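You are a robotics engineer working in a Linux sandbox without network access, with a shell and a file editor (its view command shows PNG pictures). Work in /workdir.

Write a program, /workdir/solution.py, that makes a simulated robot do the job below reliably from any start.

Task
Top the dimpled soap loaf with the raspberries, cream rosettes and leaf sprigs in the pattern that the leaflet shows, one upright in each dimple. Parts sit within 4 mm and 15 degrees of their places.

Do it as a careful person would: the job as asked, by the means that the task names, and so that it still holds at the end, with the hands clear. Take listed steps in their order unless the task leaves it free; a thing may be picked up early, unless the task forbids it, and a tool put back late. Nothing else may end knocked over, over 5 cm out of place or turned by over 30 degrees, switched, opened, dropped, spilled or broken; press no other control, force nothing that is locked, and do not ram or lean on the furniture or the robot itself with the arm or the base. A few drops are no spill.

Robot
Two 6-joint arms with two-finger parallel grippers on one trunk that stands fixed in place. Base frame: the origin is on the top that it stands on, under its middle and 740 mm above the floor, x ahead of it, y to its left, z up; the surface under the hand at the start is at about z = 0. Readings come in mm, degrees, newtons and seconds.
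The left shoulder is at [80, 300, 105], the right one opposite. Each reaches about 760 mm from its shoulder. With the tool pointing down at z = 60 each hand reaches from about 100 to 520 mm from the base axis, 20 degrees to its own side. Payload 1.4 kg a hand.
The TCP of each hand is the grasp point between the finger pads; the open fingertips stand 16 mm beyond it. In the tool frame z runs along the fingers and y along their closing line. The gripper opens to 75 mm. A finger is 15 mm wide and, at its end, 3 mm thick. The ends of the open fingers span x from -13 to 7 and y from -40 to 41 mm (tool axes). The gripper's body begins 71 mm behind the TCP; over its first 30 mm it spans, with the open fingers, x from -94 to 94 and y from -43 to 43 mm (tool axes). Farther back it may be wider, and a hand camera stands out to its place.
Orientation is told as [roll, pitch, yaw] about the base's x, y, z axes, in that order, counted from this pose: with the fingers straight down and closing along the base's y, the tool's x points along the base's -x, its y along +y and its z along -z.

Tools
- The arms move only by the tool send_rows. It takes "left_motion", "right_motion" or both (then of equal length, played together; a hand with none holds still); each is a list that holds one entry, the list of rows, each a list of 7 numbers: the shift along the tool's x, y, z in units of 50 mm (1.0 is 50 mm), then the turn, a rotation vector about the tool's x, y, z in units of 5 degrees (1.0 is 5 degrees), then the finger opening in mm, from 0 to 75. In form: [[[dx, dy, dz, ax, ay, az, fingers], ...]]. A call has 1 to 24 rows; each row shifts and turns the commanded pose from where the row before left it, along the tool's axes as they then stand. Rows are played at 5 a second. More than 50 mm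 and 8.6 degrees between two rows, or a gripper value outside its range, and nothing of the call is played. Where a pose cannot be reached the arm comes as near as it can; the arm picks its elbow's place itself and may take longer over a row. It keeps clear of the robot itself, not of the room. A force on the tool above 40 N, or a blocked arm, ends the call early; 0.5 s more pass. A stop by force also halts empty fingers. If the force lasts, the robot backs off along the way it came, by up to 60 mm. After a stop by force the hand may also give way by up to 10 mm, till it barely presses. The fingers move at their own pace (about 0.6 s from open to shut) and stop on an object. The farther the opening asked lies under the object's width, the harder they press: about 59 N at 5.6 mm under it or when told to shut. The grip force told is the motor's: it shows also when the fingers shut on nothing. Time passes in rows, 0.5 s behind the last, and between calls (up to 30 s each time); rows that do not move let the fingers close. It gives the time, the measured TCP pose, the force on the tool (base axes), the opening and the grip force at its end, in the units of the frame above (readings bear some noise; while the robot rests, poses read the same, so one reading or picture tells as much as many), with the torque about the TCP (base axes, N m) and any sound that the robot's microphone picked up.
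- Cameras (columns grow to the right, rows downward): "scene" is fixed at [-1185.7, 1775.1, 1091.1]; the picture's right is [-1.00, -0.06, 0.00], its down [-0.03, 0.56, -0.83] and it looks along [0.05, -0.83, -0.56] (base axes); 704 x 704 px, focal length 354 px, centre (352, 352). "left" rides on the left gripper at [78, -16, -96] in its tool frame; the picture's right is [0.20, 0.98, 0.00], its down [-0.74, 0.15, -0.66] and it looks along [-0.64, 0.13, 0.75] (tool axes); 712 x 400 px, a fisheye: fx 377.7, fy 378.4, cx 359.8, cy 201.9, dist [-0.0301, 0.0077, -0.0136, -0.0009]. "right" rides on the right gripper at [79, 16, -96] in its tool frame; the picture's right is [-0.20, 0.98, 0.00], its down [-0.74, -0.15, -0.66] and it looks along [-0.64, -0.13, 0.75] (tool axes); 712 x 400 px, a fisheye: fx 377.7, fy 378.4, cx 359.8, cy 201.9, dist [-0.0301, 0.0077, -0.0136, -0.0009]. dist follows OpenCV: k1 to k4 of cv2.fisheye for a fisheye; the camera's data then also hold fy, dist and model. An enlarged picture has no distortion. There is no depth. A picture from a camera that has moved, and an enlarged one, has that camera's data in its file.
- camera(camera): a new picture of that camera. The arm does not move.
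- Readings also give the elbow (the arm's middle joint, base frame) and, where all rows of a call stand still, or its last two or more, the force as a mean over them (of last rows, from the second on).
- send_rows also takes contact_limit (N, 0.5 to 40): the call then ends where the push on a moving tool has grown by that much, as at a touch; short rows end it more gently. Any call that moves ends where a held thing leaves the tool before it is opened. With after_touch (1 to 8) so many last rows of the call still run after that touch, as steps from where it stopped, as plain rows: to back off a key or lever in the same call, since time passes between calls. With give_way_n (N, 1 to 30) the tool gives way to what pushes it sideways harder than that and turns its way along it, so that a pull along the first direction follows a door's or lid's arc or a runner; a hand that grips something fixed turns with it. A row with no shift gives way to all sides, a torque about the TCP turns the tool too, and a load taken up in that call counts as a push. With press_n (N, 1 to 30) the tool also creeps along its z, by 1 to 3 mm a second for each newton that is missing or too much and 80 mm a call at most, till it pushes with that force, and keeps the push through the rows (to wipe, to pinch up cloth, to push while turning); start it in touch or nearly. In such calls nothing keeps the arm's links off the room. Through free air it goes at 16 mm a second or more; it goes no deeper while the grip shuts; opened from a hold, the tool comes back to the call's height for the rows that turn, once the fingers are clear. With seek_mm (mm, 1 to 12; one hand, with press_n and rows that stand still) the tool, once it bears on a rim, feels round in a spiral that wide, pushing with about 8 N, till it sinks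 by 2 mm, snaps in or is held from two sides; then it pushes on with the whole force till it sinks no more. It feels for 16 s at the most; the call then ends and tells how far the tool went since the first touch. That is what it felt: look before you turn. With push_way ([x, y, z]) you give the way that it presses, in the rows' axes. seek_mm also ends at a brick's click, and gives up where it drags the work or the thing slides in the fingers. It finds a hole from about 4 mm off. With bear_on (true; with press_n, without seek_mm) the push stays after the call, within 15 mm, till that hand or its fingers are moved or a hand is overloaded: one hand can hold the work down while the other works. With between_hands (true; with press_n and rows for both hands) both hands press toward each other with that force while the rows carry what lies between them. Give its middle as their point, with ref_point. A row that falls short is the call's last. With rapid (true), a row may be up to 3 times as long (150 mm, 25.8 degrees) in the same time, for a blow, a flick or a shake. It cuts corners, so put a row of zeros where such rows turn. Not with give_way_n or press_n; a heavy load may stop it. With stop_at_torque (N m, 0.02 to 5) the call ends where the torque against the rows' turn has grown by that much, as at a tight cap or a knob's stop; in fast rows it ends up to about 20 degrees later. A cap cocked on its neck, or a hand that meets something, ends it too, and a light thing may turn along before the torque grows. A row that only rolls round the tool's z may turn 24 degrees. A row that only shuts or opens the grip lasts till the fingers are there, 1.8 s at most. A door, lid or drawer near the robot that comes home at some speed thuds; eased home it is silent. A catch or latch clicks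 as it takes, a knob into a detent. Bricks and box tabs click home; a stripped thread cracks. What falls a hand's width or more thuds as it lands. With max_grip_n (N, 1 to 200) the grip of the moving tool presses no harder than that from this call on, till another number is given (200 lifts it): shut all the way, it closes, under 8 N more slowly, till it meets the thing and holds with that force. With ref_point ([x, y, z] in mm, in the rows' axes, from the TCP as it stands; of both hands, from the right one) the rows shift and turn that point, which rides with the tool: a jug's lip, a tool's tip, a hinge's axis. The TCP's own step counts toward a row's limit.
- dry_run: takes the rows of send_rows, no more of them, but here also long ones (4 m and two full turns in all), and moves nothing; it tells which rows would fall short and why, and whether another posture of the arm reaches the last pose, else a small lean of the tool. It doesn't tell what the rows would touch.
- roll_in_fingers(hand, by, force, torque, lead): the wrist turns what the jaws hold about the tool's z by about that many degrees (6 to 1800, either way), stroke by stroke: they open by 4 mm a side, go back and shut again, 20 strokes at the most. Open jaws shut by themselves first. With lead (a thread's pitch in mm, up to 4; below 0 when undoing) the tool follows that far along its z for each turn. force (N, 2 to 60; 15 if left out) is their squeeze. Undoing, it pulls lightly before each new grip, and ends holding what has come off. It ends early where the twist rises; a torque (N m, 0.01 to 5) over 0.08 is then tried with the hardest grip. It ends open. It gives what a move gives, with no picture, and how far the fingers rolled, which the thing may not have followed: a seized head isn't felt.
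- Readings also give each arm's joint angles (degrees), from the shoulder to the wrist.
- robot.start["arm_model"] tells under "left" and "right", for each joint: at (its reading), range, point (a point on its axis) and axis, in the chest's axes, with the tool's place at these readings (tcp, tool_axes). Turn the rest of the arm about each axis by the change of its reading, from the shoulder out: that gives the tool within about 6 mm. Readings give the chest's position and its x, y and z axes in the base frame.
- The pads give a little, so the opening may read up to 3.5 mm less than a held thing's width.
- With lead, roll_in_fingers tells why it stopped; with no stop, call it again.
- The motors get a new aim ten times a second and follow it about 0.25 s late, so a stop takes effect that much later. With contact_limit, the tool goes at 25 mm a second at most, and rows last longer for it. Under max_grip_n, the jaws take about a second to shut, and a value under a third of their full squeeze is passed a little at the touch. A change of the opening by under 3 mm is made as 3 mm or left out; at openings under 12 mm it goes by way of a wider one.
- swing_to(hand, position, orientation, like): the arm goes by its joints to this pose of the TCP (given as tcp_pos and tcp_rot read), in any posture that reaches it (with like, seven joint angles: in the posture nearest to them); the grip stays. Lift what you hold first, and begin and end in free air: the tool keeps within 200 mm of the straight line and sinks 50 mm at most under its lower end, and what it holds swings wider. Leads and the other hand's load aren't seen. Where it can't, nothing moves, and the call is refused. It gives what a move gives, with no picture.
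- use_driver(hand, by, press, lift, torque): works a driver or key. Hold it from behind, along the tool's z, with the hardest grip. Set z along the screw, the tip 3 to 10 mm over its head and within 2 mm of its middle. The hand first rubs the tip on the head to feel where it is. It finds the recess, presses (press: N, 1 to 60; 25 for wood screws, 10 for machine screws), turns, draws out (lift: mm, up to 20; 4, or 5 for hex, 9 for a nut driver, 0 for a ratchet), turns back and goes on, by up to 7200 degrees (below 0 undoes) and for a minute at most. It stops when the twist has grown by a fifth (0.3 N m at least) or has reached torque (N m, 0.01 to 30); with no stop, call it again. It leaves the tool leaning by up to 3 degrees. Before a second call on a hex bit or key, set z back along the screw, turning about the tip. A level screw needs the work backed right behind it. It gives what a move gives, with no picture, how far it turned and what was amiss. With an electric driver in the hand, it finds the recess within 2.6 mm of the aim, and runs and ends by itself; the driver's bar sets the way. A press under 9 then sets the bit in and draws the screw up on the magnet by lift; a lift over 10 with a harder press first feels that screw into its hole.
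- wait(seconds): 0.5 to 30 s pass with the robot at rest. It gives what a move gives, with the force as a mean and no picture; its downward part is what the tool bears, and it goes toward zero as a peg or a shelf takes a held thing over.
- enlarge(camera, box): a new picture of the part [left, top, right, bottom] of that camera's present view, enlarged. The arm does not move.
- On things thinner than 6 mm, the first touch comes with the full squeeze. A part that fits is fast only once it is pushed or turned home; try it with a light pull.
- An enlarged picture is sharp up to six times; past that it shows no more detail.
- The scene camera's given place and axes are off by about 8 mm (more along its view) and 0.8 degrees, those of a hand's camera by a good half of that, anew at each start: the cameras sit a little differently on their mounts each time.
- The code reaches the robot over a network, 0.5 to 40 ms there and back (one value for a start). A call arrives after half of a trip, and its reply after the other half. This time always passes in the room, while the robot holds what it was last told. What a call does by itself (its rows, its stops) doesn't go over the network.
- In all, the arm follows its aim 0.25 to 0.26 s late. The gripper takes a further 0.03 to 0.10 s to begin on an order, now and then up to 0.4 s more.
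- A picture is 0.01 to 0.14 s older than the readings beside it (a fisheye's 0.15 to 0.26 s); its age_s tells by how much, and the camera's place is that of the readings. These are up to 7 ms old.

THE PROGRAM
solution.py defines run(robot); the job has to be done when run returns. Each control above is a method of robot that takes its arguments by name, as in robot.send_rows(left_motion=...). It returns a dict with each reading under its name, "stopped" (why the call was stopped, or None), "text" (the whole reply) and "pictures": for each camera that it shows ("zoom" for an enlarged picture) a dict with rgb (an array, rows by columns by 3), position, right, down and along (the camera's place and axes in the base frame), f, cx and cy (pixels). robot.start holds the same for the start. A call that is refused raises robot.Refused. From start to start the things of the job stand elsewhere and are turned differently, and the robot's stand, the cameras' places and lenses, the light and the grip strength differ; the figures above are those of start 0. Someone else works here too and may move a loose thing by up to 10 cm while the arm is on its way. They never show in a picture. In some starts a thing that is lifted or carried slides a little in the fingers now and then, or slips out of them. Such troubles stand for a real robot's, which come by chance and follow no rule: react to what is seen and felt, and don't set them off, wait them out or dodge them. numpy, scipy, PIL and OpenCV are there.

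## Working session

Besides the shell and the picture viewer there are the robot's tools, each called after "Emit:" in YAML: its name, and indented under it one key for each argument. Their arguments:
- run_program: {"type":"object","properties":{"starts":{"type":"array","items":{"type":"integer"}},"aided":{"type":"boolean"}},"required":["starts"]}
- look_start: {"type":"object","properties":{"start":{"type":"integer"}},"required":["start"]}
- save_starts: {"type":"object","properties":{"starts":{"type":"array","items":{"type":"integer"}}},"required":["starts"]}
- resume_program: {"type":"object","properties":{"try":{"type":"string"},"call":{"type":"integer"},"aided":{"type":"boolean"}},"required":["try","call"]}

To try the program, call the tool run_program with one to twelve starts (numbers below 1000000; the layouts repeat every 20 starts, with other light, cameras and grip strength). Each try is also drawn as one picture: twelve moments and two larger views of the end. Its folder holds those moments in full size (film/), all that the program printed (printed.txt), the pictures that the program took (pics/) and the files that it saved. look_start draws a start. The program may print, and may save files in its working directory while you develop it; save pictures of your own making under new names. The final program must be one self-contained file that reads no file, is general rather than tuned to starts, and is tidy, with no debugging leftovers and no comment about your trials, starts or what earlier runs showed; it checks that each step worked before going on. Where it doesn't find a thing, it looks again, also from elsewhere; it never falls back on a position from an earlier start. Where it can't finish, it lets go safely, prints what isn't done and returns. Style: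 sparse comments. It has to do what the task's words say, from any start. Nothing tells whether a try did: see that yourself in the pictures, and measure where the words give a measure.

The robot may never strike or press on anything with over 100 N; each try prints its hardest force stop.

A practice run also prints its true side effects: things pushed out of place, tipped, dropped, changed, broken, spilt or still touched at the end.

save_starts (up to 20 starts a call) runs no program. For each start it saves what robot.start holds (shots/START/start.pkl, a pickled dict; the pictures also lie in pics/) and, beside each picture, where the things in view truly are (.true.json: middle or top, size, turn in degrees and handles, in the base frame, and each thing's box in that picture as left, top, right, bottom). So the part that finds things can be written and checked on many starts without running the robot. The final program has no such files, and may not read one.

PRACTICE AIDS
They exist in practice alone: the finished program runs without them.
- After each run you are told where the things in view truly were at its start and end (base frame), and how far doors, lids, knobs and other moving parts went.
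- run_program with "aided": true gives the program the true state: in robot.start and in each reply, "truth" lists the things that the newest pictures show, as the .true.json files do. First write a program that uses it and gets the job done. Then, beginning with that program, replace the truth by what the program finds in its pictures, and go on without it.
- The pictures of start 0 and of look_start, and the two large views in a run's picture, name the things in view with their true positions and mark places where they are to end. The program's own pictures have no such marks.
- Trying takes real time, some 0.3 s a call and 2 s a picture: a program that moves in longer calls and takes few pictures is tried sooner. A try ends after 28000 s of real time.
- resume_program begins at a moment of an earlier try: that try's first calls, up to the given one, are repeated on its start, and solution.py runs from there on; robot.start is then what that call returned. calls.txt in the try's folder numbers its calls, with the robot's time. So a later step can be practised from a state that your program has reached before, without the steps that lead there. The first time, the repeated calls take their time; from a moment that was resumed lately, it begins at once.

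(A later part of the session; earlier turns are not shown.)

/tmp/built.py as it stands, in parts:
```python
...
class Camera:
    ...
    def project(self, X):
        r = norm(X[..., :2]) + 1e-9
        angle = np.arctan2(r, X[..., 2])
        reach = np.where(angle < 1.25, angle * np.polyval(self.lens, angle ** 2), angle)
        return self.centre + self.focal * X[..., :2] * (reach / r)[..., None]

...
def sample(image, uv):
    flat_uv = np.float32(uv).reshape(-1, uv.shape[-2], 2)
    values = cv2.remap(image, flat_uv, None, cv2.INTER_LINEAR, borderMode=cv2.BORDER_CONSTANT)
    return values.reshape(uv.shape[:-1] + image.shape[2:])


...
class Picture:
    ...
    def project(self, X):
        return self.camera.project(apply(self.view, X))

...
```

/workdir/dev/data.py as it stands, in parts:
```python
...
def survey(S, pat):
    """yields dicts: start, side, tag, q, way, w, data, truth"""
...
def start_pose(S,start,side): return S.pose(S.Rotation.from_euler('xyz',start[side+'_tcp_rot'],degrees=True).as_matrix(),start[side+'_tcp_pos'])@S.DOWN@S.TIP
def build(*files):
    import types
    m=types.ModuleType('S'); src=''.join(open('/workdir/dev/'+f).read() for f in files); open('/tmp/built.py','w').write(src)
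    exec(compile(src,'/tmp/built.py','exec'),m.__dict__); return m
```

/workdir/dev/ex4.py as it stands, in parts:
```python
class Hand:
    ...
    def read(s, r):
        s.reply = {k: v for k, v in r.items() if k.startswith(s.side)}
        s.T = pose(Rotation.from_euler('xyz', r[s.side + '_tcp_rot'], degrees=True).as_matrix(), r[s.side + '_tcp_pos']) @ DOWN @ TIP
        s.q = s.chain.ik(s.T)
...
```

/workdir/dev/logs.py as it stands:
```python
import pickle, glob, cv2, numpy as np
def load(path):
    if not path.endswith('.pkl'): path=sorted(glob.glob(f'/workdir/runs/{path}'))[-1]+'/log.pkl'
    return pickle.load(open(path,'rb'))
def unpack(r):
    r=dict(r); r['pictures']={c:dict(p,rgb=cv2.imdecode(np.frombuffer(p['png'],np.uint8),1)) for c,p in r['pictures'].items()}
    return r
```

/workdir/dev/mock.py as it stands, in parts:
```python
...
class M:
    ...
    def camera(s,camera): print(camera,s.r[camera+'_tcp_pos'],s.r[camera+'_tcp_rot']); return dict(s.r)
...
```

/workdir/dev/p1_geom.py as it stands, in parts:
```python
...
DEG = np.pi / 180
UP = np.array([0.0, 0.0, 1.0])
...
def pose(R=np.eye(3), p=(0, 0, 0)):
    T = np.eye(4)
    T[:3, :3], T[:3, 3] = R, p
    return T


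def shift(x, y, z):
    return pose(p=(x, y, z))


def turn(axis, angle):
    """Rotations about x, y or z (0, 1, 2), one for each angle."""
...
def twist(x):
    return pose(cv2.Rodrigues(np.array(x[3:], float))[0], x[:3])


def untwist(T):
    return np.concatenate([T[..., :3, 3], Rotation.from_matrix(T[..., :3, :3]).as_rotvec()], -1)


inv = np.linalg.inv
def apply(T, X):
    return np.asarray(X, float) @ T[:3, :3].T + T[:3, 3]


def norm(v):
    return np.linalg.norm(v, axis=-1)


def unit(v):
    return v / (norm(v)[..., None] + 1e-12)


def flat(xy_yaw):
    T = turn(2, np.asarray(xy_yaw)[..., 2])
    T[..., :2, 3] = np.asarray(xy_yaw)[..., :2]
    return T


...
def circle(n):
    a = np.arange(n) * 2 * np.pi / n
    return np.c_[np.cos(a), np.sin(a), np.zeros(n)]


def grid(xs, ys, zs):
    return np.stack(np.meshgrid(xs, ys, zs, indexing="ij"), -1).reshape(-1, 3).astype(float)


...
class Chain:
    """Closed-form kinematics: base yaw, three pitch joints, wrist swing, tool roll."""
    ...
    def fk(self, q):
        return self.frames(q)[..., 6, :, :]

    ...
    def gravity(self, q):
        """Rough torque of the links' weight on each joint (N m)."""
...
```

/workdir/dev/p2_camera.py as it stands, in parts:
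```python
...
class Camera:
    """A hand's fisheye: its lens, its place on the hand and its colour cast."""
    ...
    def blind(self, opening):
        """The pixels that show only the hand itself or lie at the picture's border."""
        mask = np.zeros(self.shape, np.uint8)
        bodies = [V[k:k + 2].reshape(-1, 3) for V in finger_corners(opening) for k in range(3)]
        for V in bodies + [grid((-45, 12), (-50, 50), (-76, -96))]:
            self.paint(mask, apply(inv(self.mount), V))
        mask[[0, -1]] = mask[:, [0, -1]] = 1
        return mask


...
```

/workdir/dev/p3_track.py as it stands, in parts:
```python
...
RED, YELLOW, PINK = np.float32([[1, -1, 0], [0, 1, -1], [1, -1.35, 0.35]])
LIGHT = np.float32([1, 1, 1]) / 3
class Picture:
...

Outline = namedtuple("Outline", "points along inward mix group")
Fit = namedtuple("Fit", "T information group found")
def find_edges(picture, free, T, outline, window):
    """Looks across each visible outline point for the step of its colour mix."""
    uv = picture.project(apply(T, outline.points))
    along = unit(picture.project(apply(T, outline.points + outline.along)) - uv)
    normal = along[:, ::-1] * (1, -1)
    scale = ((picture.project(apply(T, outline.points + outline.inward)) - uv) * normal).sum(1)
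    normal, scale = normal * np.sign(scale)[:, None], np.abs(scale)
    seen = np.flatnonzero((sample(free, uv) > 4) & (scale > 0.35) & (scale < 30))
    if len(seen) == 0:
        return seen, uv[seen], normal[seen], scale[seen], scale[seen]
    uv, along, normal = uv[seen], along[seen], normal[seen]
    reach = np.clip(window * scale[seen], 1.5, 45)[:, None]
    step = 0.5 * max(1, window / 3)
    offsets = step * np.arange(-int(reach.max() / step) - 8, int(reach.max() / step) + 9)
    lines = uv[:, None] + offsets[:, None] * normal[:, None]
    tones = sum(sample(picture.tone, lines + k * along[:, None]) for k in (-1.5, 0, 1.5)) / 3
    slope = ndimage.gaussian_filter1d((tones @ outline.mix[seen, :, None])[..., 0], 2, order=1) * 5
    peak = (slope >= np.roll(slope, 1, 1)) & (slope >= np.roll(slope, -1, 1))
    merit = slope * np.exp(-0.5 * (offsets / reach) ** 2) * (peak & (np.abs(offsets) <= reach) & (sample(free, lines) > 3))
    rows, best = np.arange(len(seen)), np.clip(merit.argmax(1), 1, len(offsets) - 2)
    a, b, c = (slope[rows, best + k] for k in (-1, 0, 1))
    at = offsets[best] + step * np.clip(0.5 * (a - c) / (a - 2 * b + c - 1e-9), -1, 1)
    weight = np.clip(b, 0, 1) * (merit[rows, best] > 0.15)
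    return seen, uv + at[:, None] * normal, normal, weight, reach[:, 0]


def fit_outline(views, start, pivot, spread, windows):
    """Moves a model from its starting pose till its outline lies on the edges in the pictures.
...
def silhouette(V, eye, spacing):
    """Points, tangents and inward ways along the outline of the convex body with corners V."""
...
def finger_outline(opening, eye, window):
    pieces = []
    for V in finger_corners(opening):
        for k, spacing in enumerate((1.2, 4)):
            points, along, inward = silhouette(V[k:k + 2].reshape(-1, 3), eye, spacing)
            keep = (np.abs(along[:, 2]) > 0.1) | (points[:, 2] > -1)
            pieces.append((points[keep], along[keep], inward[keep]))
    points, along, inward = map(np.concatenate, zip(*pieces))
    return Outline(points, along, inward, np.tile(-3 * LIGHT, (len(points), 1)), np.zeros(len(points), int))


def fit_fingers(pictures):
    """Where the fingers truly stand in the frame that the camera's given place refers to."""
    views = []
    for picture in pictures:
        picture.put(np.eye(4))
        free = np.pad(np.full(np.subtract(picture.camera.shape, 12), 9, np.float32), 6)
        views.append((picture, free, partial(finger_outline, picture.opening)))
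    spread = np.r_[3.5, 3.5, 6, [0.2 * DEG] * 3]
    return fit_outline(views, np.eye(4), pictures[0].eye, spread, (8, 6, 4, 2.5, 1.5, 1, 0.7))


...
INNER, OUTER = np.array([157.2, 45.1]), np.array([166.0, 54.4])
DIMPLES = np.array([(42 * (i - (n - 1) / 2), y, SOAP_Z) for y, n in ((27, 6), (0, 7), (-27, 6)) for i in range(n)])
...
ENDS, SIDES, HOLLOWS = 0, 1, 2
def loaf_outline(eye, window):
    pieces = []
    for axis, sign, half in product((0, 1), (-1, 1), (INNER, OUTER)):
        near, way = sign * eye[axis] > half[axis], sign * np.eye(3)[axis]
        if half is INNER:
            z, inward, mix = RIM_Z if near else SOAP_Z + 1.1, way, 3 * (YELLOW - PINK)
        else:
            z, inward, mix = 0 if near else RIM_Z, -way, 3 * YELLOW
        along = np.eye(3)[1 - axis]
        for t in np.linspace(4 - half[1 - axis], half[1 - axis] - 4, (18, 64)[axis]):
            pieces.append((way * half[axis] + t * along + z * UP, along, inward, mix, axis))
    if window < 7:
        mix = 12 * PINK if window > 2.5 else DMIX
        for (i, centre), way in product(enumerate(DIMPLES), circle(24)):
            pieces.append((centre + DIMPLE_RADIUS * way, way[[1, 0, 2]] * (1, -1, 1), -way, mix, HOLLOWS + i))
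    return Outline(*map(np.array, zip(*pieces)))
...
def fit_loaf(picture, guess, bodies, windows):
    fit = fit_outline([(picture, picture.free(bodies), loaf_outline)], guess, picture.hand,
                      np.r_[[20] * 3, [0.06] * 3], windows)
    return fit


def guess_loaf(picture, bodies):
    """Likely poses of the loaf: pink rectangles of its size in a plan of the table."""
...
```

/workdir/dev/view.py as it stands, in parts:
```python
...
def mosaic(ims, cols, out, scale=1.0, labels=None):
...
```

```bash
cd /workdir/dev; cat > p4_calib.py <<'E'


# ---------------------------------------------------------------- where the hands truly are

# Rows: joint offsets, sag per N m, backlash, and what is left at the fingertips.
USUAL_ERRORS = np.array([[0, 0, 0, 0, 0, 0], [0, 0.08, 0.15, 0.5, 0.5, 0], [-0.15, 0, 0, 0, -0.1, -0.07], [0] * 6]) * DEG
ERROR_SPREAD = np.array([[1, 1, 1, 2, 1.5, 3.5], [0.01, 0.05, 0.1, 0.3, 0.5, 0.01], [0.08, 0.05, 0.05, 0.05, 0.08, 0.08],
                         [0.3 / DEG] * 3 + [0.5] * 3]) * DEG
SLOP = np.r_[[0.4] * 3, [0.2 * DEG] * 3]

Sighting = namedtuple("Sighting", "hand q torque play stand in_loaf weight")


def true_pose(chain, errors, q, torque, play):
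    return chain.fk(q + errors[0] + errors[1] * torque + errors[2] * play) @ twist(errors[3])


def calibrate(hands, sightings, stands):
    """The arms' errors and the loaf's stands (x, y, yaw) that best explain all sightings, and the misfit."""
    split = len(hands) * USUAL_ERRORS.size
    groups = [[np.array(column) for column in zip(*(s[1:] for s in sightings if s.hand is hand))] for hand in hands]

    def unpack(x):
        return USUAL_ERRORS + x[:split].reshape(-1, 4, 6) * ERROR_SPREAD, x[split:].reshape(-1, 3)

    def misses(x):
        errors, stands = unpack(x)
        out = [x[:split]]
        for hand, e, group in zip(hands, errors, groups):
            if group:
                q, torque, play, stand, in_loaf, weight = group
                gap = untwist(inv(flat(stands[stand]) @ in_loaf) @ true_pose(hand.chain, e, q, torque, play))
                out.append((weight @ gap[..., None]).ravel())
        return np.concatenate(out)

    x = np.r_[np.ravel([(hand.errors - USUAL_ERRORS) / ERROR_SPREAD for hand in hands]), np.ravel(stands)]
    for _ in range(2):
        r = misses(x)
        J = np.transpose([(misses(x + d) - r) / 1e-5 for d in np.eye(len(x)) * 1e-5])
        x = x - np.linalg.solve(J.T @ J + 1e-6 * np.eye(len(x)), J.T @ r)
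    return *unpack(x), np.sum(misses(x) ** 2)


def white_balance(picture):
    """The camera's colour cast, told from the table."""
    red, yellow = picture.tone @ RED, picture.tone @ YELLOW
    table = (np.abs(red - 0.13) < 0.15) & (np.abs(yellow - 0.3) < 0.18) & (picture.tone[..., 1] > 4.3) & (picture.blind == 0)
    if table.sum() < 5000:
        return 0
    return np.float32([np.median(red[table]) - 0.12, 0, 0.26 - np.median(yellow[table])])
E
python3 - <<'E'
s=open('/workdir/dev/p3_track.py').read()
s=s.replace('"points along inward mix group")','"points along inward mix blur group")')
s=s.replace("    weight = np.clip(b, 0, 1)","    at -= outline.blur[seen]\n    weight = np.clip(b, 0, 1)")
s=s.replace("np.tile(-3 * LIGHT, (len(points), 1)), np.zeros(len(points), int))","np.tile(-3 * LIGHT, (len(points), 1)), np.full(len(points), 0.7), np.zeros(len(points), int))")
s=s.replace("3 * (YELLOW - PINK)\n","3 * (YELLOW - PINK)\n            blur = BL[0 + near]\n").replace("-way, 3 * YELLOW\n","-way, 3 * YELLOW\n            blur = BL[2 + near]\n")
s=s.replace("along, inward, mix, axis))","along, inward, mix, blur, axis))").replace("-way, mix, HOLLOWS","-way, mix, BL[4], HOLLOWS").replace("DMIX = ","BL = [1.2, 1.2, 1.0, 1.2, 0.6]\nDMIX = ")
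s=s.replace("np.r_[3.5, 3.5, 6,","np.r_[5, 4, 7,").replace("(8, 6, 4, 2.5, 1.5, 1, 0.7)","(11, 8, 6, 4, 2.5, 1.5, 1, 0.7)")
open('/workdir/dev/p3_track.py','w').write(s)
s=open('/workdir/dev/p2_camera.py').read()
s=s.replace("        mask = np.zeros(self.shape, np.uint8)\n","        mask = cv2.circle(np.ones(self.shape, np.uint8), tuple(self.centre.astype(int)), 396, 0, -1)\n")
open('/workdir/dev/p2_camera.py','w').write(s)
E
cat > t10.py <<'E'
from data import *; from view import *
import time,types
S=build('p1_geom.py','p2_camera.py','p3_track.py','p4_calib.py')
np.set_printoptions(precision=2,suppress=True,linewidth=170)
def hands_for(ds):
    H={}
    for side in('left','right'):
        e=[d for d in ds if d['side']==side]; st=ds[0]['start']
        cam=S.Camera(st['pictures'][side],start_pose(S,st,side))
        P=[S.Picture(cam,d['data']['rgb'],d['w'],np.eye(4)) for d in e if d['tag']=='fing' and d['w']>10]
        cam.mount=S.inv(S.fit_fingers(P).T)@cam.mount; cam.cast=cam.cast+S.white_balance(P[0])
        H[side]=types.SimpleNamespace(chain=S.Chain(st,side),camera=cam,errors=S.USUAL_ERRORS.copy())
    return H
def pic(H,d):
    h=H[d['side']]; return S.Picture(h.camera,d['data']['rgb'],d['w'],S.true_pose(h.chain,h.errors,d['q'],h.chain.gravity(d['q']),d['way']))
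def truth_loaf(d):
    t=[x for x in d['things'] if 'loaf' in x['name']][0]; return S.flat((t['centre'][0],t['centre'][1],t['yaw']*S.DEG))
if __name__=='__main__':
  D=survey(S,'006_*')
  for run in sorted({d['run'] for d in D}):
    ds=[d for d in D if d['run']==run]; H=hands_for(ds)
    for d in ds:
        if d['tag']=='fing': continue
        p=pic(H,d); t=time.time(); G=S.guess_loaf(p,[]); t1=time.time()-t; T=truth_loaf(d); out=[]
        for g in G:
            f=S.fit_loaf(p,g,[],(14,10,8,6,4,3,2.5,2)); e=S.untwist(S.inv(T)@f.T)
            if abs(e[5])>1.6: e=S.untwist(S.inv(T)@f.T@S.turn(2,np.pi))
            q=lambda m:'%3d/%3d'%(f.found[m].sum(),m.sum())
            out.append('[%s %s %s %s]'%(q(f.group==0),q(f.group==1),q(f.group>1),np.round(e/([1]*3+[S.DEG]*3)).astype(int)))
        if out: print(run[4:],d['side'][0],d['tag'],' '.join(out))
  print(t1,time.time()-t)
E
python3 t10.py
```

```text
start13 l loaf [ 42/ 71 189/255 324/456 [16 21 -5  2 -3  1]] [ 14/ 72  69/256  32/456 [-268 -171   -7    1    0  -52]]
start13 l loaf [ 27/ 36 171/200 114/390 [ 26 -10 -12   0  -4   1]] [  4/ 32  88/128   9/159 [-279 -341    9   -3    2   31]]
start13 l loaf [ 35/ 39 207/213 173/242 [ 15 -23 -21  -2  -4   1]]
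start13 l card [  4/ 68   4/ 64  24/198 [-254 -194   -3    0    0  -61]] [  0/ 36   0/  0  13/ 68 [-425 -229   25   -2    1  -56]] [  2/ 12 104/256   8/121 [-440  -50   -3    0    1   -1]]
start13 l card [  5/ 31  86/130  17/221 [-295 -322    5    0    2   30]] [  0/ 18  22/115  13/114 [-450 -103  -11    0   -2   20]] [  0/  0  83/251   9/113 [-481  -13  -24   -3    0   -5]]
start13 r tray [ 20/ 20  82/ 82  64/ 81 [-17 -23  13   0  -1  -3]] [  0/  0  58/ 74  18/106 [-108  -22    5    2   -4    0]]
start13 r loaf [ 67/ 72 222/222 388/412 [17 -9 12  0 -3 -1]] [  2/ 36   5/128  33/329 [-347 -280    1    0    1  -55]] [  6/ 65  38/183  42/412 [-364 -228    8   -1   -1  -56]]
start13 r loaf [ 36/ 37 210/218 310/334 [10  7 -6  2 -3 -2]]
start13 r loaf [ 32/ 36 220/226 389/442 [16  5 -6  2 -4 -2]]
start13 r far [  6/ 59  51/249  48/426 [-298 -315    1    0    1  -55]] [ 20/ 72  43/256  32/456 [-393 -172    0   -1    0  -60]] [ 33/ 36  65/ 70 105/111 [11 -6 -9  1 -1 -1]]
start13 r card [  8/ 36   0/  0   8/ 99 [-352 -349    6   -1    0  -57]] [  8/ 36   0/ 55  23/192 [-268 -247   -5    0    0  -60]] [ 13/ 53   0/  0  10/105 [-419 -263    1    0    0  -56]]
start13 r card [  0/ 36   0/ 14   9/105 [-254 -282    1    0    0  -59]] [ 13/ 36   0/ 56  24/179 [-326 -144   -1   -1    0  -56]] [  5/ 36   1/ 25  22/122 [-292 -232    7   -1    0  -60]]
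start3 l tray [ 27/ 36 182/207 359/377 [  4 -17 -16  -4  -1  -2]]
start3 l loaf [ 34/ 36 119/168 285/321 [  0   3 -16   0  -1  -1]] [  6/ 72  68/256  41/456 [ 56 243   5   0   0 -13]]
start3 l loaf [ 59/ 72 219/230 351/420 [ -1  -3 -10  -1   1  -2]] [  0/ 25  31/226  18/157 [-27 405 -10  -1   1  64]]
start3 l loaf [ 52/ 67 203/228 440/456 [-12   3 -12  -1   2  -2]]
start3 l far [  4/ 36  81/141   8/ 91 [-48 365   3  -5  -3  60]] [  1/ 31  53/117  17/194 [-14 251  -6  -2   0 -14]]
start3 l card [  0/ 18   0/  0   3/ 75 [-144  400    1    0    0  -26]] [ 25/ 36   0/ 51  17/143 [ 62 298  10   2  -1 -29]] [  0/ 13  78/148   7/ 59 [223 345  51  -1  -5  59]]
start3 l card [ 31/ 45 135/140 265/282 [ -2  -7 -13  -1   1  -2]] [  2/ 18 126/256  13/152 [231 288   5  -2   1  49]] [  3/ 33   0/ 42  22/177 [-50 366   0   0  -1 -17]]
start3 r tray [ 18/ 18 104/130  48/ 76 [ -2 -14 -22  -2  -1   1]]
start3 r loaf [ 35/ 36 242/256 227/290 [ -2 -10 -20  -2  -1   0]]
start3 r loaf [  0/  3 199/210  58/414 [-32   1  -6   0   0   1]]
start3 r loaf [ 30/ 39 179/217 341/418 [-8  8 -9  2  1  0]] [  0/  0 126/141  12/ 87 [-305  416   15    2    1  -46]]
start3 r far [  3/ 36   7/117  21/190 [-180  399   -1   -1    1  -12]] [  8/ 36  23/160  17/240 [-99 387  -7   0  -1 -14]] [  4/ 36  48/214  29/362 [  8 354   2   0  -1 -14]]
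start3 r card [ 18/ 36   0/  0  10/136 [ 43 326  -2   0  -2 -11]] [  0/ 36   0/  0   8/ 98 [-125  361    2    0   -2  -10]] [  4/ 36   0/  0  17/108 [-67 351   8   0   0 -11]]
start3 r card [ 16/ 18 111/123  87/325 [  5 -11   1  -1   0   1]] [  0/ 18   0/  0   4/ 74 [ -5 349 -11  -1   0 -12]] [  0/  0   0/  0   7/ 49 [-136  369   -1    0    0  -11]]
start5 l loaf [ 66/ 72 205/256 383/456 [ 24  15 -21   1  -5   3]] [  7/ 71 240/254  55/456 [-153 -285    7  -10   -2  -20]]
start5 l loaf [  0/ 18 186/236  44/450 [ 90 -30 -28  -3  -5   2]] [  0/ 18 199/240 136/446 [ 70 -31 -29  -3  -4   3]] [  1/ 36  65/214  22/254 [-155 -380    4    2    0   31]]
start5 l loaf [ 51/ 56 251/251 380/456 [  2 -46 -31  -4  -3   2]]
start5 l card [  6/ 36   0/ 53   4/134 [-185 -297   -1    0    0  -38]] [  0/ 18 105/256   6/118 [-176 -456    3   -1    2   47]]
start5 l card [  1/ 36  60/179  24/274 [-146 -365   -1   -1    0   32]] [  0/ 36  46/200  17/253 [-146 -270    1    0    1  -26]]
start5 r tray [  0/ 22  94/113 203/234 [101 -18   2   1  -4   1]]
start5 r loaf [ 42/ 47 222/237 414/456 [ 14 -15  -6   0  -4   1]]
start5 r loaf [ 37/ 42 136/148 284/305 [ -3  15 -15   4  -1   0]]
start5 r loaf [ 65/ 72 168/168 275/283 [ 16   4 -17   3  -3   0]] [  6/ 53   3/128  27/420 [-160 -375    5    0    0  -26]] [  6/ 72  72/256  36/456 [-211 -245    7    0   -1  -23]]
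start5 r card [ 29/ 36 144/154 263/308 [-21  16 -12   3   1   0]] [ 32/ 36   0/  0   8/ 74 [-227 -386   21   -2    0  -22]] [  0/  0 100/228   9/ 67 [-162 -523   21   -4    1   68]]
start5 r card [  7/ 39   0/ 18  13/153 [-151 -235    7    0    2  -22]] [  0/ 36   0/  0  10/ 83 [-192 -367   21   -2    0  -20]] [  0/  0  81/229   2/ 47 [-111 -543   10    0    0   76]]
start9 l tray [ 21/ 36 152/159 306/310 [ 18 -12  -7  -5  -2   1]]
start9 l loaf [ 35/ 36 167/174 316/333 [ -2 -21 -13  -6   1   1]] [ 23/ 72  73/256  41/456 [ 16 247   0   0   2  -2]] [  9/ 72  62/256  42/456 [122 236   8   0   1  -2]]
start9 l loaf [ 23/ 72 112/225  55/423 [-43 -12 -10  -2  -2  -1]] [  4/ 31  87/128  10/112 [-83 371   2   4   2  81]]
start9 l loaf [ 66/ 72 178/186 236/292 [-22   0 -18  -2   3   0]]
start9 l far [ 17/ 36  95/244  27/334 [-108  364   -3   -4    6  -87]] [ 35/ 36 102/102 152/157 [ -3 -14 -25  -5   0   0]]
start9 l card [ 11/ 36   0/ 34  18/133 [-37 299  -6   0   0 -13]] [ 17/ 72   0/ 64  17/169 [ 63 274   2   2   0 -11]] [  1/ 16  30/238  15/ 86 [217 348  30   3  -2  58]]
start9 l card [ 22/ 37 117/137 232/238 [ -5 -13 -19  -3   1   0]] [  0/ 18 118/256  12/130 [264 308  -7   2   1  51]] [ 18/ 36  86/256   9/221 [-87 351   6   1   0  87]]
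start9 r loaf [ 50/ 53 225/228 329/370 [-17 -19  -7  -5   2  -1]] [  3/ 26   8/158  34/370 [ 75 330   5   0   0  -6]] [  7/ 36   9/141  31/287 [-13 338   1   0  -1  -8]]
start9 r loaf [ 36/ 55 173/187 303/325 [ 18  -9 -23  -4  -2  -1]]
start9 r loaf [ 35/ 36 157/167 232/308 [ 17  -6 -24  -4  -1  -2]]
start9 r far [  1/ 36  32/177  47/360 [-47 374   3   1   0  -4]] [ 30/ 36  55/ 61 173/179 [  4   9 -16   0   2  -1]] [ 15/ 56  53/217  43/450 [119 364   2   1  -2  -6]]
start9 r card [  9/ 72   0/ 64  29/181 [155 284  -4   0   0  -3]] [ 12/ 36   0/ 35  16/162 [-17 291  -5  -1   0   0]] [  0/  3  19/256   9/114 [306 374 -17   0   1  74]]
start9 r card [ 15/ 36   0/  0  10/ 88 [-29 327   8   1  -1   8]] [  3/ 36   0/ 10  10/117 [106 319  -2   0  -2 -10]] [  0/  6 104/143  38/201 [ 56 -41  -4  -6   1   1]]
0.17612123489379883 0.27607083320617676
```

```bash
cd /workdir/dev; cat > t11.py <<'E'
from t10 import *
import sys
def good(f):
    q=lambda m:f.found[m].sum()/max(m.sum(),1)
    return q(f.group>1)>.55 and q(f.group==1)>.6 and f.found[f.group>1].sum()>30
def process(ds,verbose=False):
    H=hands_for(ds); sights=[]; stands=None; cost=0; inn=[]; keep=[]
    for d in ds:
        if d['tag']=='fing' or (d['run']=='004_start0' and 0): continue
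        p=pic(H,d); h=H[d['side']]; n=sum(s.hand is h for s in sights); f=None
        if n>=3:
            f=S.fit_loaf(p,S.flat(stands[-1]),[],(8,6,4,3,2.5,2))
            if not good(f): f=None
        else:
            for g in S.guess_loaf(p,[]):
                f=S.fit_loaf(p,g,[],(14,10,8,6,4,3,2.5,2))
                if good(f) and f.found[f.group==0].sum()>12: break
                f=None
        if f is None: continue
        T=f.T
        if stands is None: stands=np.array([[T[0,3],T[1,3],np.arctan2(T[1,0],T[0,0])]])
        if (S.inv(S.flat(stands[-1]))@T)[0,0]<0: T=T@S.turn(2,np.pi)
        W=np.linalg.cholesky(S.inv(S.inv(f.information)*4+np.diag(S.SLOP**2))).T
        s=S.Sighting(h,d['q'],h.chain.gravity(d['q']),d['way'],0,S.inv(T)@p.hand,W)
        e=S.untwist(S.inv(S.flat(stands[-1])@s.in_loaf)@p.hand)
        sights.append(s); t=time.time(); E,stands,c=S.calibrate(list(H.values()),sights,stands)
        for hh,ee in zip(H.values(),E): hh.errors=ee
        if n>=5: inn.append(e)
        keep.append((d,T,f))
        if verbose: print(d['side'][0],d['tag'],e/([1]*3+[S.DEG]*3),'dchi %.0f'%(c-cost),'%.2fs'%(time.time()-t))
        cost=c
    return H,sights,stands,cost,np.array(inn),keep
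if __name__=='__main__':
  D=old(S)+survey(S,'006_*')
  for run in sorted({d['run'] for d in D}):
    ds=[d for d in D if d['run']==run]
    H,sights,stands,cost,inn,keep=process(ds,run=='004_start1')
    T=truth_loaf(ds[-1])
    print(run,len(sights),'chi/n %.1f'%(cost/len(sights)),'stand err',S.untwist(S.inv(T)@S.flat(stands[-1]))[[0,1,5]]/[1,1,S.DEG],'innov',np.sqrt((inn**2).mean(0))/([1]*3+[S.DEG]*3) if len(inn) else '')
    if run<'005':
      for h in H.values(): print('   ',(h.errors[:3]/S.DEG).ravel(),h.errors[3]/([1]*3+[S.DEG]*3))
E
python3 t11.py
```

```text
004_start0 40 chi/n 4.6 stand err [-6.18 -3.82 -1.7 ] innov [0.76 1.17 1.73 0.55 0.43 0.19]
    [-1.08  0.26 -1.23 -3.3   1.18  1.8   0.    0.06  0.21  0.22  1.25  0.   -0.08 -0.05 -0.04  0.01 -0.11 -0.1 ] [-0.14  0.08 -0.27 -0.    0.99 -0.14]
    [-2.01  0.14 -1.55  1.4   0.33 -2.46  0.    0.1   0.14  0.53  0.14  0.   -0.12  0.   -0.   -0.03 -0.17 -0.07] [ 0.36  0.16 -0.1   0.62  0.14 -0.39]
l loaf [ 0.03 -1.41  5.5  -0.81  0.85  0.22] dchi 0 0.01s
l loaf [ 2.16 -2.69  1.58  0.17 -0.41  0.29] dchi 4 0.01s
l loaf [-0.57  1.4   0.23 -0.03  0.06  0.01] dchi 5 0.01s
l loaf [-0.75  1.09 -1.12  0.09  0.04 -0.19] dchi 5 0.01s
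l loaf [ 0.08  0.66  1.61 -0.34  0.18  0.4 ] dchi 10 0.02s
l loaf [-0.25 -0.29  0.36  0.32 -0.02 -0.19] dchi 2 0.02s
l loaf [-0.22 -0.89 -0.32  0.19  0.02  0.17] dchi 4 0.02s
l loafs [-0.02 -0.25 -0.2   0.12  0.11  0.17] dchi 1 0.02s
l loafs [-0.15  0.24  0.05  0.07  0.13  0.06] dchi 0 0.02s
l loafs [-0.43  0.24 -0.29  0.05  0.09  0.03] dchi 1 0.02s
l loafs [-0.17  0.27 -0.33  0.1   0.05  0.09] dchi 1 0.02s
l loafs [-0.41  0.19 -0.67  0.06  0.01  0.06] dchi 2 0.02s
l loaf [ 0.17 -0.46  0.49 -0.1  -0.03 -0.06] dchi 1 0.02s
l loaf [ 0.26  0.18  1.09  0.22 -0.19 -0.03] dchi 5 0.02s
l loaf [ 0.64 -1.01  0.41  0.05  0.21  0.18] dchi 8 0.02s
l loaf [-0.22  0.15 -0.74 -0.15  0.14 -0.24] dchi 4 0.02s
l loaf [ 0.85  0.1   1.56  0.06 -0.36 -0.08] dchi 12 0.02s
l loaf [ 0.66  0.17  1.69 -0.32  0.13  0.21] dchi 14 0.02s
l loaf [-0.32  0.45  0.08  0.01  0.03 -0.05] dchi 1 0.02s
l loafs [-0.27  0.38 -0.    0.01  0.    0.03] dchi 1 0.02s
l loafs [-0.08  0.46  0.04 -0.02 -0.03 -0.07] dchi 1 0.02s
l loafs [-0.01  0.19 -0.2   0.11  0.08  0.06] dchi 0 0.02s
l loafs [-0.33  0.35 -0.29  0.03  0.1   0.13] dchi 1 0.02s
l loafs [-0.35  0.43  0.01  0.11  0.2   0.07] dchi 1 0.02s
r loaf [ 3.01 -2.48  9.12  0.41  1.28 -3.92] dchi 4 0.03s
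r loaf [ 0.25  0.74 -0.71 -0.05  0.54 -0.19] dchi 1 0.03s
r loaf [-0.15 -1.05 -0.1  -0.08 -0.36  0.01] dchi 1 0.03s
r loaf [-0.52  0.46 -0.49 -0.06 -0.1   0.02] dchi 0 0.03s
r loafs [ 0.83  0.02 -0.13 -0.16  0.   -0.12] dchi 2 0.03s
r loafs [ 0.88 -0.2  -0.47 -0.03  0.09 -0.12] dchi 2 0.03s
r loafs [ 0.26  0.39 -0.89 -0.06 -0.12 -0.11] dchi 1 0.03s
r loafs [ 0.7  -0.01  0.09 -0.12  0.05 -0.15] dchi 2 0.03s
r loafs [ 0.28 -0.31 -0.62 -0.13 -0.1  -0.02] dchi 1 0.03s
r loaf [-0.5  -0.93  0.64  0.14 -0.31 -0.35] dchi 3 0.03s
r loaf [ 1.03  1.09  0.35  0.18 -0.22 -0.16] dchi 6 0.03s
r loaf [-0.68 -0.74 -0.79 -0.08  0.1   0.07] dchi 5 0.03s
r loaf [-0.73 -0.19 -0.59 -0.12  0.37 -0.12] dchi 3 0.03s
r loaf [ 0.83 -0.44  1.24 -0.58 -0.23  0.16] dchi 5 0.03s
r loaf [-0.19 -0.97  0.54 -0.47  0.2   0.08] dchi 3 0.03s
r loaf [ 0.45 -0.75 -0.59 -0.03  0.04  0.03] dchi 2 0.03s
r loafs [ 0.17 -0.77 -0.32 -0.02  0.01  0.07] dchi 2 0.03s
r loafs [ 0.24 -0.64 -0.5   0.03  0.11  0.08] dchi 2 0.03s
r loafs [ 0.34 -0.35 -0.51  0.04 -0.08  0.07] dchi 1 0.04s
r loafs [ 0.27  0.24 -0.31  0.07  0.06 -0.02] dchi 0 0.03s
r loafs [-0.2  -0.26 -0.55  0.05 -0.07  0.16] dchi 1 0.04s
r tray [ 1.16  6.62  1.83  0.71 -0.57 -0.25] dchi 33 0.04s
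004_start1 46 chi/n 3.6 stand err [ -1.8   -0.56 179.47] innov [0.5  1.21 0.71 0.21 0.18 0.13]
    [ 0.01 -1.32 -0.23 -0.03 -0.05 -1.79  0.    0.16  0.13  0.31  0.67  0.   -0.11  0.   -0.01 -0.05 -0.13 -0.01] [ 0.35 -0.04  0.01 -0.17  0.12  0.04]
    [-0.39 -1.08 -0.56  0.22 -1.07  3.99  0.    0.09  0.1   0.23  0.69  0.   -0.11 -0.03 -0.02  0.02 -0.12 -0.11] [ 0.05  0.04 -0.    0.19  0.27 -0.  ]
004_start2 32 chi/n 3.4 stand err [-0.89  7.55 -0.21] innov [0.52 0.63 0.55 0.31 0.24 0.14]
    [-0.76 -0.63 -1.15  1.54 -1.68  0.27  0.    0.1   0.21  0.38  0.5   0.   -0.17 -0.    0.03 -0.04 -0.06 -0.08] [ 0.23 -0.22 -0.14 -0.5   0.18  0.48]
    [-0.32  0.63 -1.24  3.1   0.81 -1.56  0.    0.04  0.15  0.77  0.68  0.   -0.15 -0.   -0.01 -0.09 -0.04 -0.08] [ 0.18  0.02 -0.24  0.31  0.23 -0.08]
004_start7 39 chi/n 3.5 stand err [ -3.1   -0.09 179.57] innov [0.71 0.76 1.1  0.18 0.25 0.26]
    [-0.53 -0.25 -0.63  0.98 -1.43  1.66  0.    0.06  0.08  0.26  0.65  0.   -0.12 -0.02  0.03 -0.02 -0.16 -0.09] [-0.12 -0.17 -0.01  0.07  0.08  0.4 ]
    [-0.46 -0.41 -0.68  1.39 -0.18  4.74  0.    0.07  0.13  0.42  0.35  0.   -0.16 -0.05 -0.01 -0.04 -0.03 -0.04] [ 0.16  0.08 -0.16  0.3  -0.03 -0.08]
006_start13 9 chi/n 7.1 stand err [-8.43  0.88 -0.73] innov [0.99 0.94 1.3  0.33 0.67 0.18]
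006_start3 8 chi/n 7.2 stand err [  3.41   4.71 179.56] innov [0.66 0.43 0.76 0.48 0.08 0.11]
006_start5 11 chi/n 8.3 stand err [-12.35  -6.25  -0.41] innov [1.94 1.17 1.57 0.32 0.   0.05]
006_start9 13 chi/n 7.8 stand err [  0.81  12.7  179.97] innov [3.38 3.   4.81 0.81 0.71 0.72]
```

```bash
cd /workdir/dev; cat > t12.py <<'E'
from t11 import *
D=survey(S,'006_*'); ims=[]
for run in ('006_start5',):
    ds=[d for d in D if d['run']==run]
    H,sights,stands,cost,inn,keep=process(ds)
    W=S.flat(stands[-1])@S.inv(truth_loaf(ds[0]))
    if W[0,0]<0: W=S.flat(stands[-1])@S.turn(2,np.pi)@S.inv(truth_loaf(ds[0]))
    t=[x for x in ds[0]['things'] if 'leaflet' in x['name']][0]
    C=W@S.flat((t['centre'][0],t['centre'][1],t['yaw']*S.DEG))@S.shift(0,-96.5,0)@S.turn(0,70*S.DEG)
    for d in ds:
        if (d['side'],d['tag']) in (('right','card'),('right','loaf'),('left','loaf')):
            p=pic(H,d); xs=np.arange(-240,240,.75); ys=np.arange(310,-30,-.75)
            uv=p.project(S.apply(C,S.grid(xs,ys,[0]))).reshape(len(xs),len(ys),2).transpose(1,0,2)
            im=S.sample(d['data']['rgb'],uv)
            for x in range(-200,201,50): cv2.line(im,(int((x+240)/.75),0),(int((x+240)/.75),999),(0,255,255),1)
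            for y in range(0,300,50): cv2.line(im,(0,int((310-y)/.75)),(999,int((310-y)/.75)),(0,255,255),1)
            ims.append(im)
mosaic([ims[i] for i in (0,5,6,7)],2,'../pics/v.png')
E
python3 t12.py
```

```text
(no output)
```

View /workdir/pics/v.png

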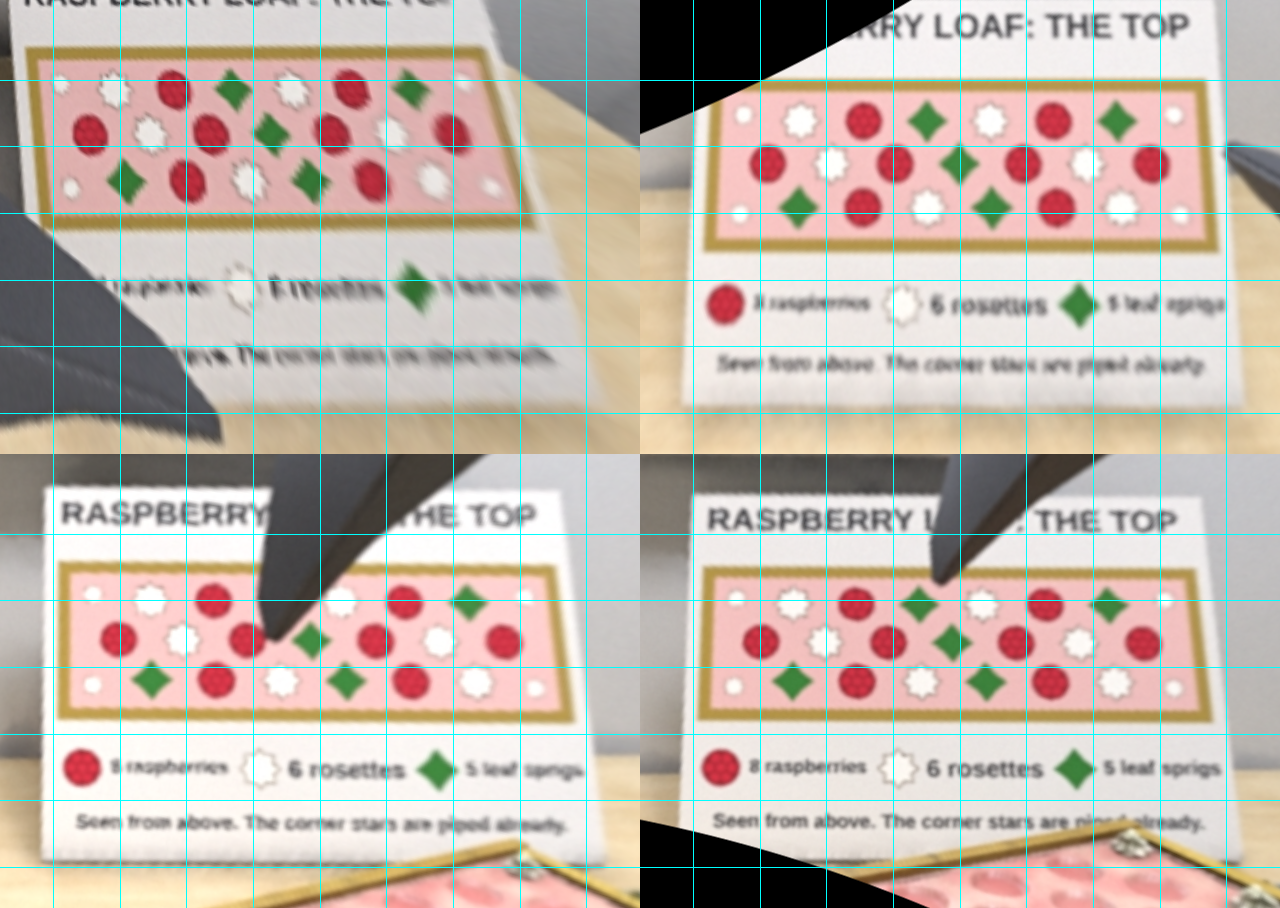

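```bash
cd /workdir/dev; sed -i 's/S.turn(0,70\*S.DEG)/S.turn(0,63*S.DEG)/; s/for i in (0,5,6,7)/for i in (5,7)/' t12.py; python3 t12.py
```

```text
(no output)
```

View /workdir/pics/v.png

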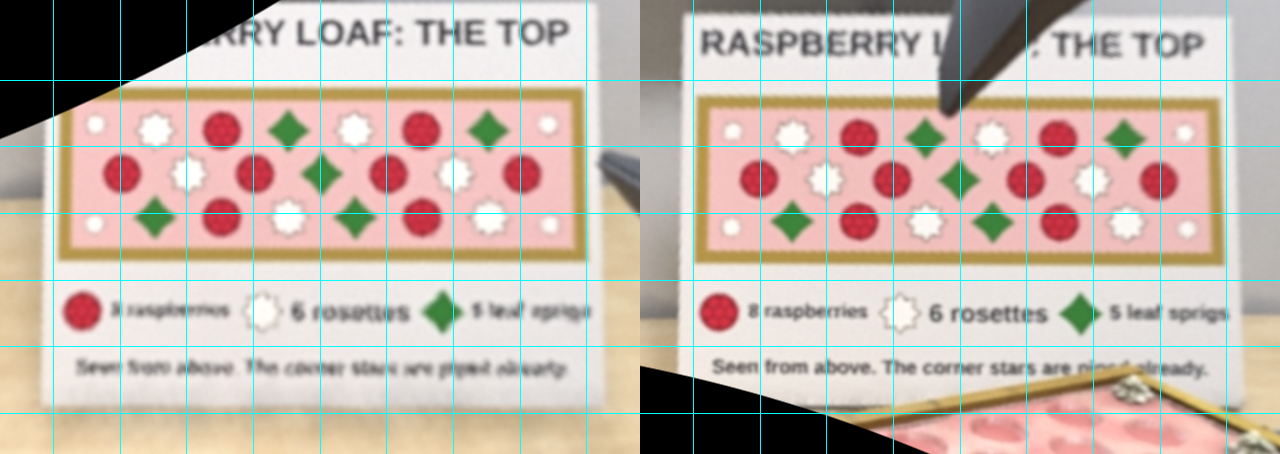

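```bash
cd /workdir/dev; cat > p5_parts.py <<'E'


# ---------------------------------------------------------------- the toppings

RASPBERRY, ROSETTE, LEAF = range(3)
NAMES = "raspberry", "cream rosette", "leaf sprig"
# Radius against height.
PROFILES = (np.array([[7, 0], [9.5, 3], [10.3, 7], [9.6, 12], [7, 17], [3, 19.7]]),
            np.array([[7.5, 0], [9.3, 3], [9.8, 7], [7.8, 12], [4.5, 17], [1.5, 20.5]]),
            np.array([[9.8, 0], [9.8, 3], [9.6, 8], [9.4, 14], [8, 20], [5, 25]]))
SHAPES = [np.concatenate([circle(20) * r + z * UP for r, z in profile]) for profile in PROFILES]
HUES = np.array([[0.88, 0.02], [0.02, 0.2], [-0.06, 0.55]])
TRAY_Z = 4.0


def kind_of(tone):
    red, yellow = tone @ RED, tone @ YELLOW
    if red > 0.55 and yellow < 0.35:
        return RASPBERRY
    if -0.25 < red < 0.1 and yellow - red > 0.42:
        return LEAF
    if -0.1 < red < 0.2 and 0.03 < yellow - red / 2 < 0.4:
        return ROSETTE
    return None


def core_tone(picture, free, kind, T):
    """The colour in the middle of a part, if that is in sight."""
    uv = picture.project(apply(T, grid((-4, 0, 4), (-4, 0, 4), (5, 9, 13))))
    seen = sample(free, uv) > 1
    return np.median(sample(picture.tone, uv)[seen], 0) if seen.sum() > 8 else None


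def fit_part(picture, free, kind, guess, spread, windows=(5, 4, 3, 2.5, 2.5)):
    """Fits a part's outline; the result's share tells how much of the visible outline was met."""
    tone = core_tone(picture, free, kind, guess)
    if tone is None or kind_of(tone) != kind:
        return None
    basis = np.array([RED, YELLOW, 0.25 * LIGHT])

    def outline_for(eye, window):
        points, along, inward = silhouette(SHAPES[kind], eye, 1.2)
        T = picture.eye @ inv(pose((inv(guess) @ picture.eye)[:3, :3], eye))
        behind = sample(picture.tone, picture.project(apply(T, points - (window + 1) * inward)))
        contrast = (tone - behind) @ basis.T
        mix = 2 * contrast / np.maximum(norm(contrast), 0.2)[:, None] ** 2 @ basis
        return Outline(points, along, inward, mix, np.zeros(len(points)), np.zeros(len(points), int))

    return fit_outline([(picture, free, outline_for)], guess, guess @ shift(0, 0, 9), np.array(spread), windows)


STANDING = (4, 4, 0.01, 1e-4, 1e-4, 1e-4)


def spot_parts(picture, free, floor):
    """Small things that stand out from what they lie on, as (kind, pose)."""
    cell = 1.5
    xs, ys = (np.arange(c - 420, c + 420, cell) for c in picture.eye[:2, 3])
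    X = grid(xs, ys, [floor + 10]).reshape(len(xs), len(ys), 3)
    uv = picture.project(X)
    seen = (sample(free, uv) > 1) & (unit(picture.eye[:3, 3] - X)[..., 2] > 0.5)
    plan = np.uint8(np.clip(sample(picture.tone, uv) @ np.array([RED, YELLOW, 0.3 * LIGHT - 0 * RED]).T * 110 + (80, 80, -80), 0, 255))
    odd = np.float32(np.minimum(norm(np.float32(plan) - cv2.medianBlur(plan, 31)) / 110 / 0.2, 1) * seen)
    r = norm(grid(np.arange(-14, 15), np.arange(-14, 15), [0])).reshape(29, 29) * cell
    disc, ring = r < 9, (r > 15) & (r < 21)
    score = cv2.filter2D(odd, -1, disc / disc.sum() - ring / ring.sum())
    found = []
    for i, j in np.argwhere((score == ndimage.maximum_filter(score, 13)) & (score > 0.35)):
        T = shift(xs[i], ys[j], floor)
        tone = core_tone(picture, free, 0, T)
        kind = None if tone is None else kind_of(tone)
        fit = None if kind is None else fit_part(picture, free, kind, T, STANDING)
        found.append((kind, T if fit is None else fit.T, fit, score[i, j], tone))
    return found


# ---------------------------------------------------------------- the leaflet

CARD_SCALE, CARD_SLOPE, CARD_MIDDLE = 1.19, 63 * DEG, 175
CARD = np.array([(x, y, z) for x in (-210, 210) for y, z in ((0, 0), (135, 265), (193, 0))], float)


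def symbol(tone, field):
    if tone @ RED > 0.6:
        return RASPBERRY
    if tone @ RED < -0.25:
        return LEAF
    if abs(tone @ PINK) < 0.12 and (tone - field)[1] > 0.05:
        return ROSETTE
    return None


def read_leaflet(picture):
    """The card's stand and the kind shown for each dimple; if it is only partly seen, a point on it."""
    free = picture.free()
    pink = cv2.morphologyEx(np.uint8((picture.tone @ PINK > 0.13) & (picture.tone @ YELLOW < 0.3) & (free > 1)), cv2.MORPH_OPEN, np.ones((3, 3)))
    green = (picture.tone @ RED < -0.4) & (picture.tone @ YELLOW > 0.2)
    glimpse = None
    for contour in cv2.findContours(pink, cv2.RETR_EXTERNAL, cv2.CHAIN_APPROX_NONE)[0]:
        inside = cv2.fillConvexPoly(np.zeros_like(pink), cv2.convexHull(contour), 1) > 0
        if inside.sum() < 1500 or green[inside].mean() < 0.015:
            continue
        rays = picture.camera.rays(contour[:, 0])
        facing = pose(Rotation.align_vectors([rays.mean(0)], [UP])[0].as_matrix())
        rays = apply(inv(facing), rays)
        glimpse = apply(picture.eye @ facing, UP * min(500, 378 * np.sqrt(30000 / inside.sum())))
        hull = cv2.convexHull(np.float32(rays[:, :2] / rays[:, 2:] * 1000))
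        corners = cv2.approxPolyDP(hull, 0.02 * cv2.arcLength(hull, True), True)[:, 0] / 1000
        if len(corners) != 4:
            continue
        field = np.array([(-1, 1, 0), (1, 1, 0), (1, -1, 0), (-1, -1, 0)]) * np.r_[INNER, 0] * CARD_SCALE
        for k in range(4):
            _, rotation, place = cv2.solvePnP(field, np.roll(np.float64(corners), k, 0), np.eye(3), None, flags=cv2.SOLVEPNP_SQPNP)
            T = picture.eye @ facing @ twist(np.r_[place.ravel(), rotation.ravel()])
            if abs(np.arcsin(T[2, 1]) - CARD_SLOPE) > 15 * DEG or abs(T[2, 3] - CARD_MIDDLE * np.sin(CARD_SLOPE)) > 40:
                continue
            spots = picture.project(apply(T, (DIMPLES[:, None] * (1, 1, 0) + 3.5 * circle(8)) * CARD_SCALE))
            tones = np.median(sample(picture.tone, spots), 1)
            pattern = [symbol(tone, np.median(picture.tone[inside], 0)) for tone in tones]
            if None not in pattern and sample(free, spots).min() > 0:
                stand = flat((T[0, 3], T[1, 3], np.arctan2(T[1, 0], T[0, 0]))) @ shift(0, -CARD_MIDDLE * np.cos(CARD_SLOPE), 0)
                return stand, pattern, T[:3, 3]
    return None, None, glimpse
E
cat > t13.py <<'E'
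import t10
from data import *
t10.S=build('p1_geom.py','p2_camera.py','p3_track.py','p4_calib.py','p5_parts.py')
from t11 import *
D=survey(S,'006_*'); ims=[]
for run in sorted({d['run'] for d in D}):
    ds=[d for d in D if d['run']==run]
    H,sights,stands,cost,inn,keep=process(ds); card=None
    for d in ds:
        if d['tag']=='fing': continue
        st,pat,gl=S.read_leaflet(pic(H,d))
        if st is not None: card=st
        if gl is not None: print(run,d['side'][0],d['tag'],gl.round(), '' if st is None else (st[:2,3].round(),round(np.arctan2(st[1,0],st[0,0])/S.DEG),''.join('RWL'[k] for k in pat)))
    for d in ds:
        if d['tag'] not in('tray','loaf'): continue
        p=pic(H,d); bodies=[S.apply(S.flat(stands[-1]),S.grid((-170,170),(-58,58),(0,90)))]+([S.apply(card,S.CARD)] if card is not None else [])
        t=time.time(); F=S.spot_parts(p,p.free(bodies),4); im=d['data']['rgb'].copy()
        for kind,T,f,sc,tone in F:
            uv=p.project(S.apply(T,[0,0,10])); sh=0 if f is None or len(f.found)<25 else f.found.mean()
            col=[(255,0,0),(255,255,255),(0,255,0),(0,0,0)][3 if kind is None else kind]
            cv2.circle(im,tuple(uv.astype(int)),14 if sh>.6 else 4,col,1); cv2.putText(im,'%d'%(sh*10),tuple(uv.astype(int)+10),0,.4,(255,0,255),1)
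        if len(F)>3: ims.append(im)
print(time.time()-t,len(ims))
mosaic(ims[::2][:12],3,'../pics/v.png',.85)
E
python3 t13.py
```

```text
006_start13 l loaf [533.   6. 180.] 
006_start13 l loaf [591. 114. 124.] 
006_start13 l card [537. -10. 146.] 
006_start13 l card [542. -74. 153.] 
006_start13 r loaf [521. -77. 189.] 
006_start13 r far [552. -44. 154.] (array([473., -49.]), -86, 'WRLWRLRWRLRWRLRWLRW')
006_start13 r card [556. -41. 154.] (array([477., -34.]), -95, 'WRLWRLRWRLRWRLRWLRW')
006_start13 r card [548. -45. 157.] (array([469., -47.]), -88, 'WRLWRLRWRLRWRLRWLRW')
006_start3 l loaf [544. 134. 167.] 
006_start3 l loaf [584. 227. 135.] 
006_start3 l far [525. 211. 128.] 
006_start3 l card [528. 120. 150.] 
006_start3 l card [574.  -4. 138.] 
006_start3 r loaf [506. 207. 192.] 
006_start3 r far [539. 155. 150.] (array([460., 156.]), -91, 'WRLWRLRWRLRWRLRWLRW')
006_start3 r card [517. 114. 145.] 
006_start3 r card [526.  79. 156.] 
006_start5 l loaf [606.  31. 153.] (array([547., -22.]), -48, 'WRLWRLRWRLRWRLRWLRW')
006_start5 l loaf [588. 120. 127.] 
006_start5 l card [616.  61. 145.] 
006_start5 l card [584.   2. 157.] 
006_start5 r loaf [603.  32. 153.] (array([543., -20.]), -49, 'WRLWRLRWRLRWRLRWLRW')
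006_start5 r card [502.   3. 172.] 
006_start5 r card [600.  30. 156.] (array([542., -24.]), -47, 'WRLWRLRWRLRWRLRWLRW')
006_start9 l loaf [595.   6. 147.] (array([515.,  12.]), -94, 'WRLWRLRWRLRWRLRWLRW')
006_start9 l loaf [647. 160. 141.] 
006_start9 l far [617. 143. 141.] 
006_start9 l card [564.  21. 150.] 
006_start9 l card [562. -46. 156.] 
006_start9 r loaf [531. -58. 201.] 
006_start9 r far [558. -40. 184.] 
006_start9 r card [588.   4. 154.] (array([509.,   7.]), -92, 'WRLWRLRWRLRWRLRWLRW')
006_start9 r card [586.   2. 155.] (array([507.,   5.]), -92, 'WRLWRLRWRLRWRLRWLRW')
0.1286153793334961 32
```

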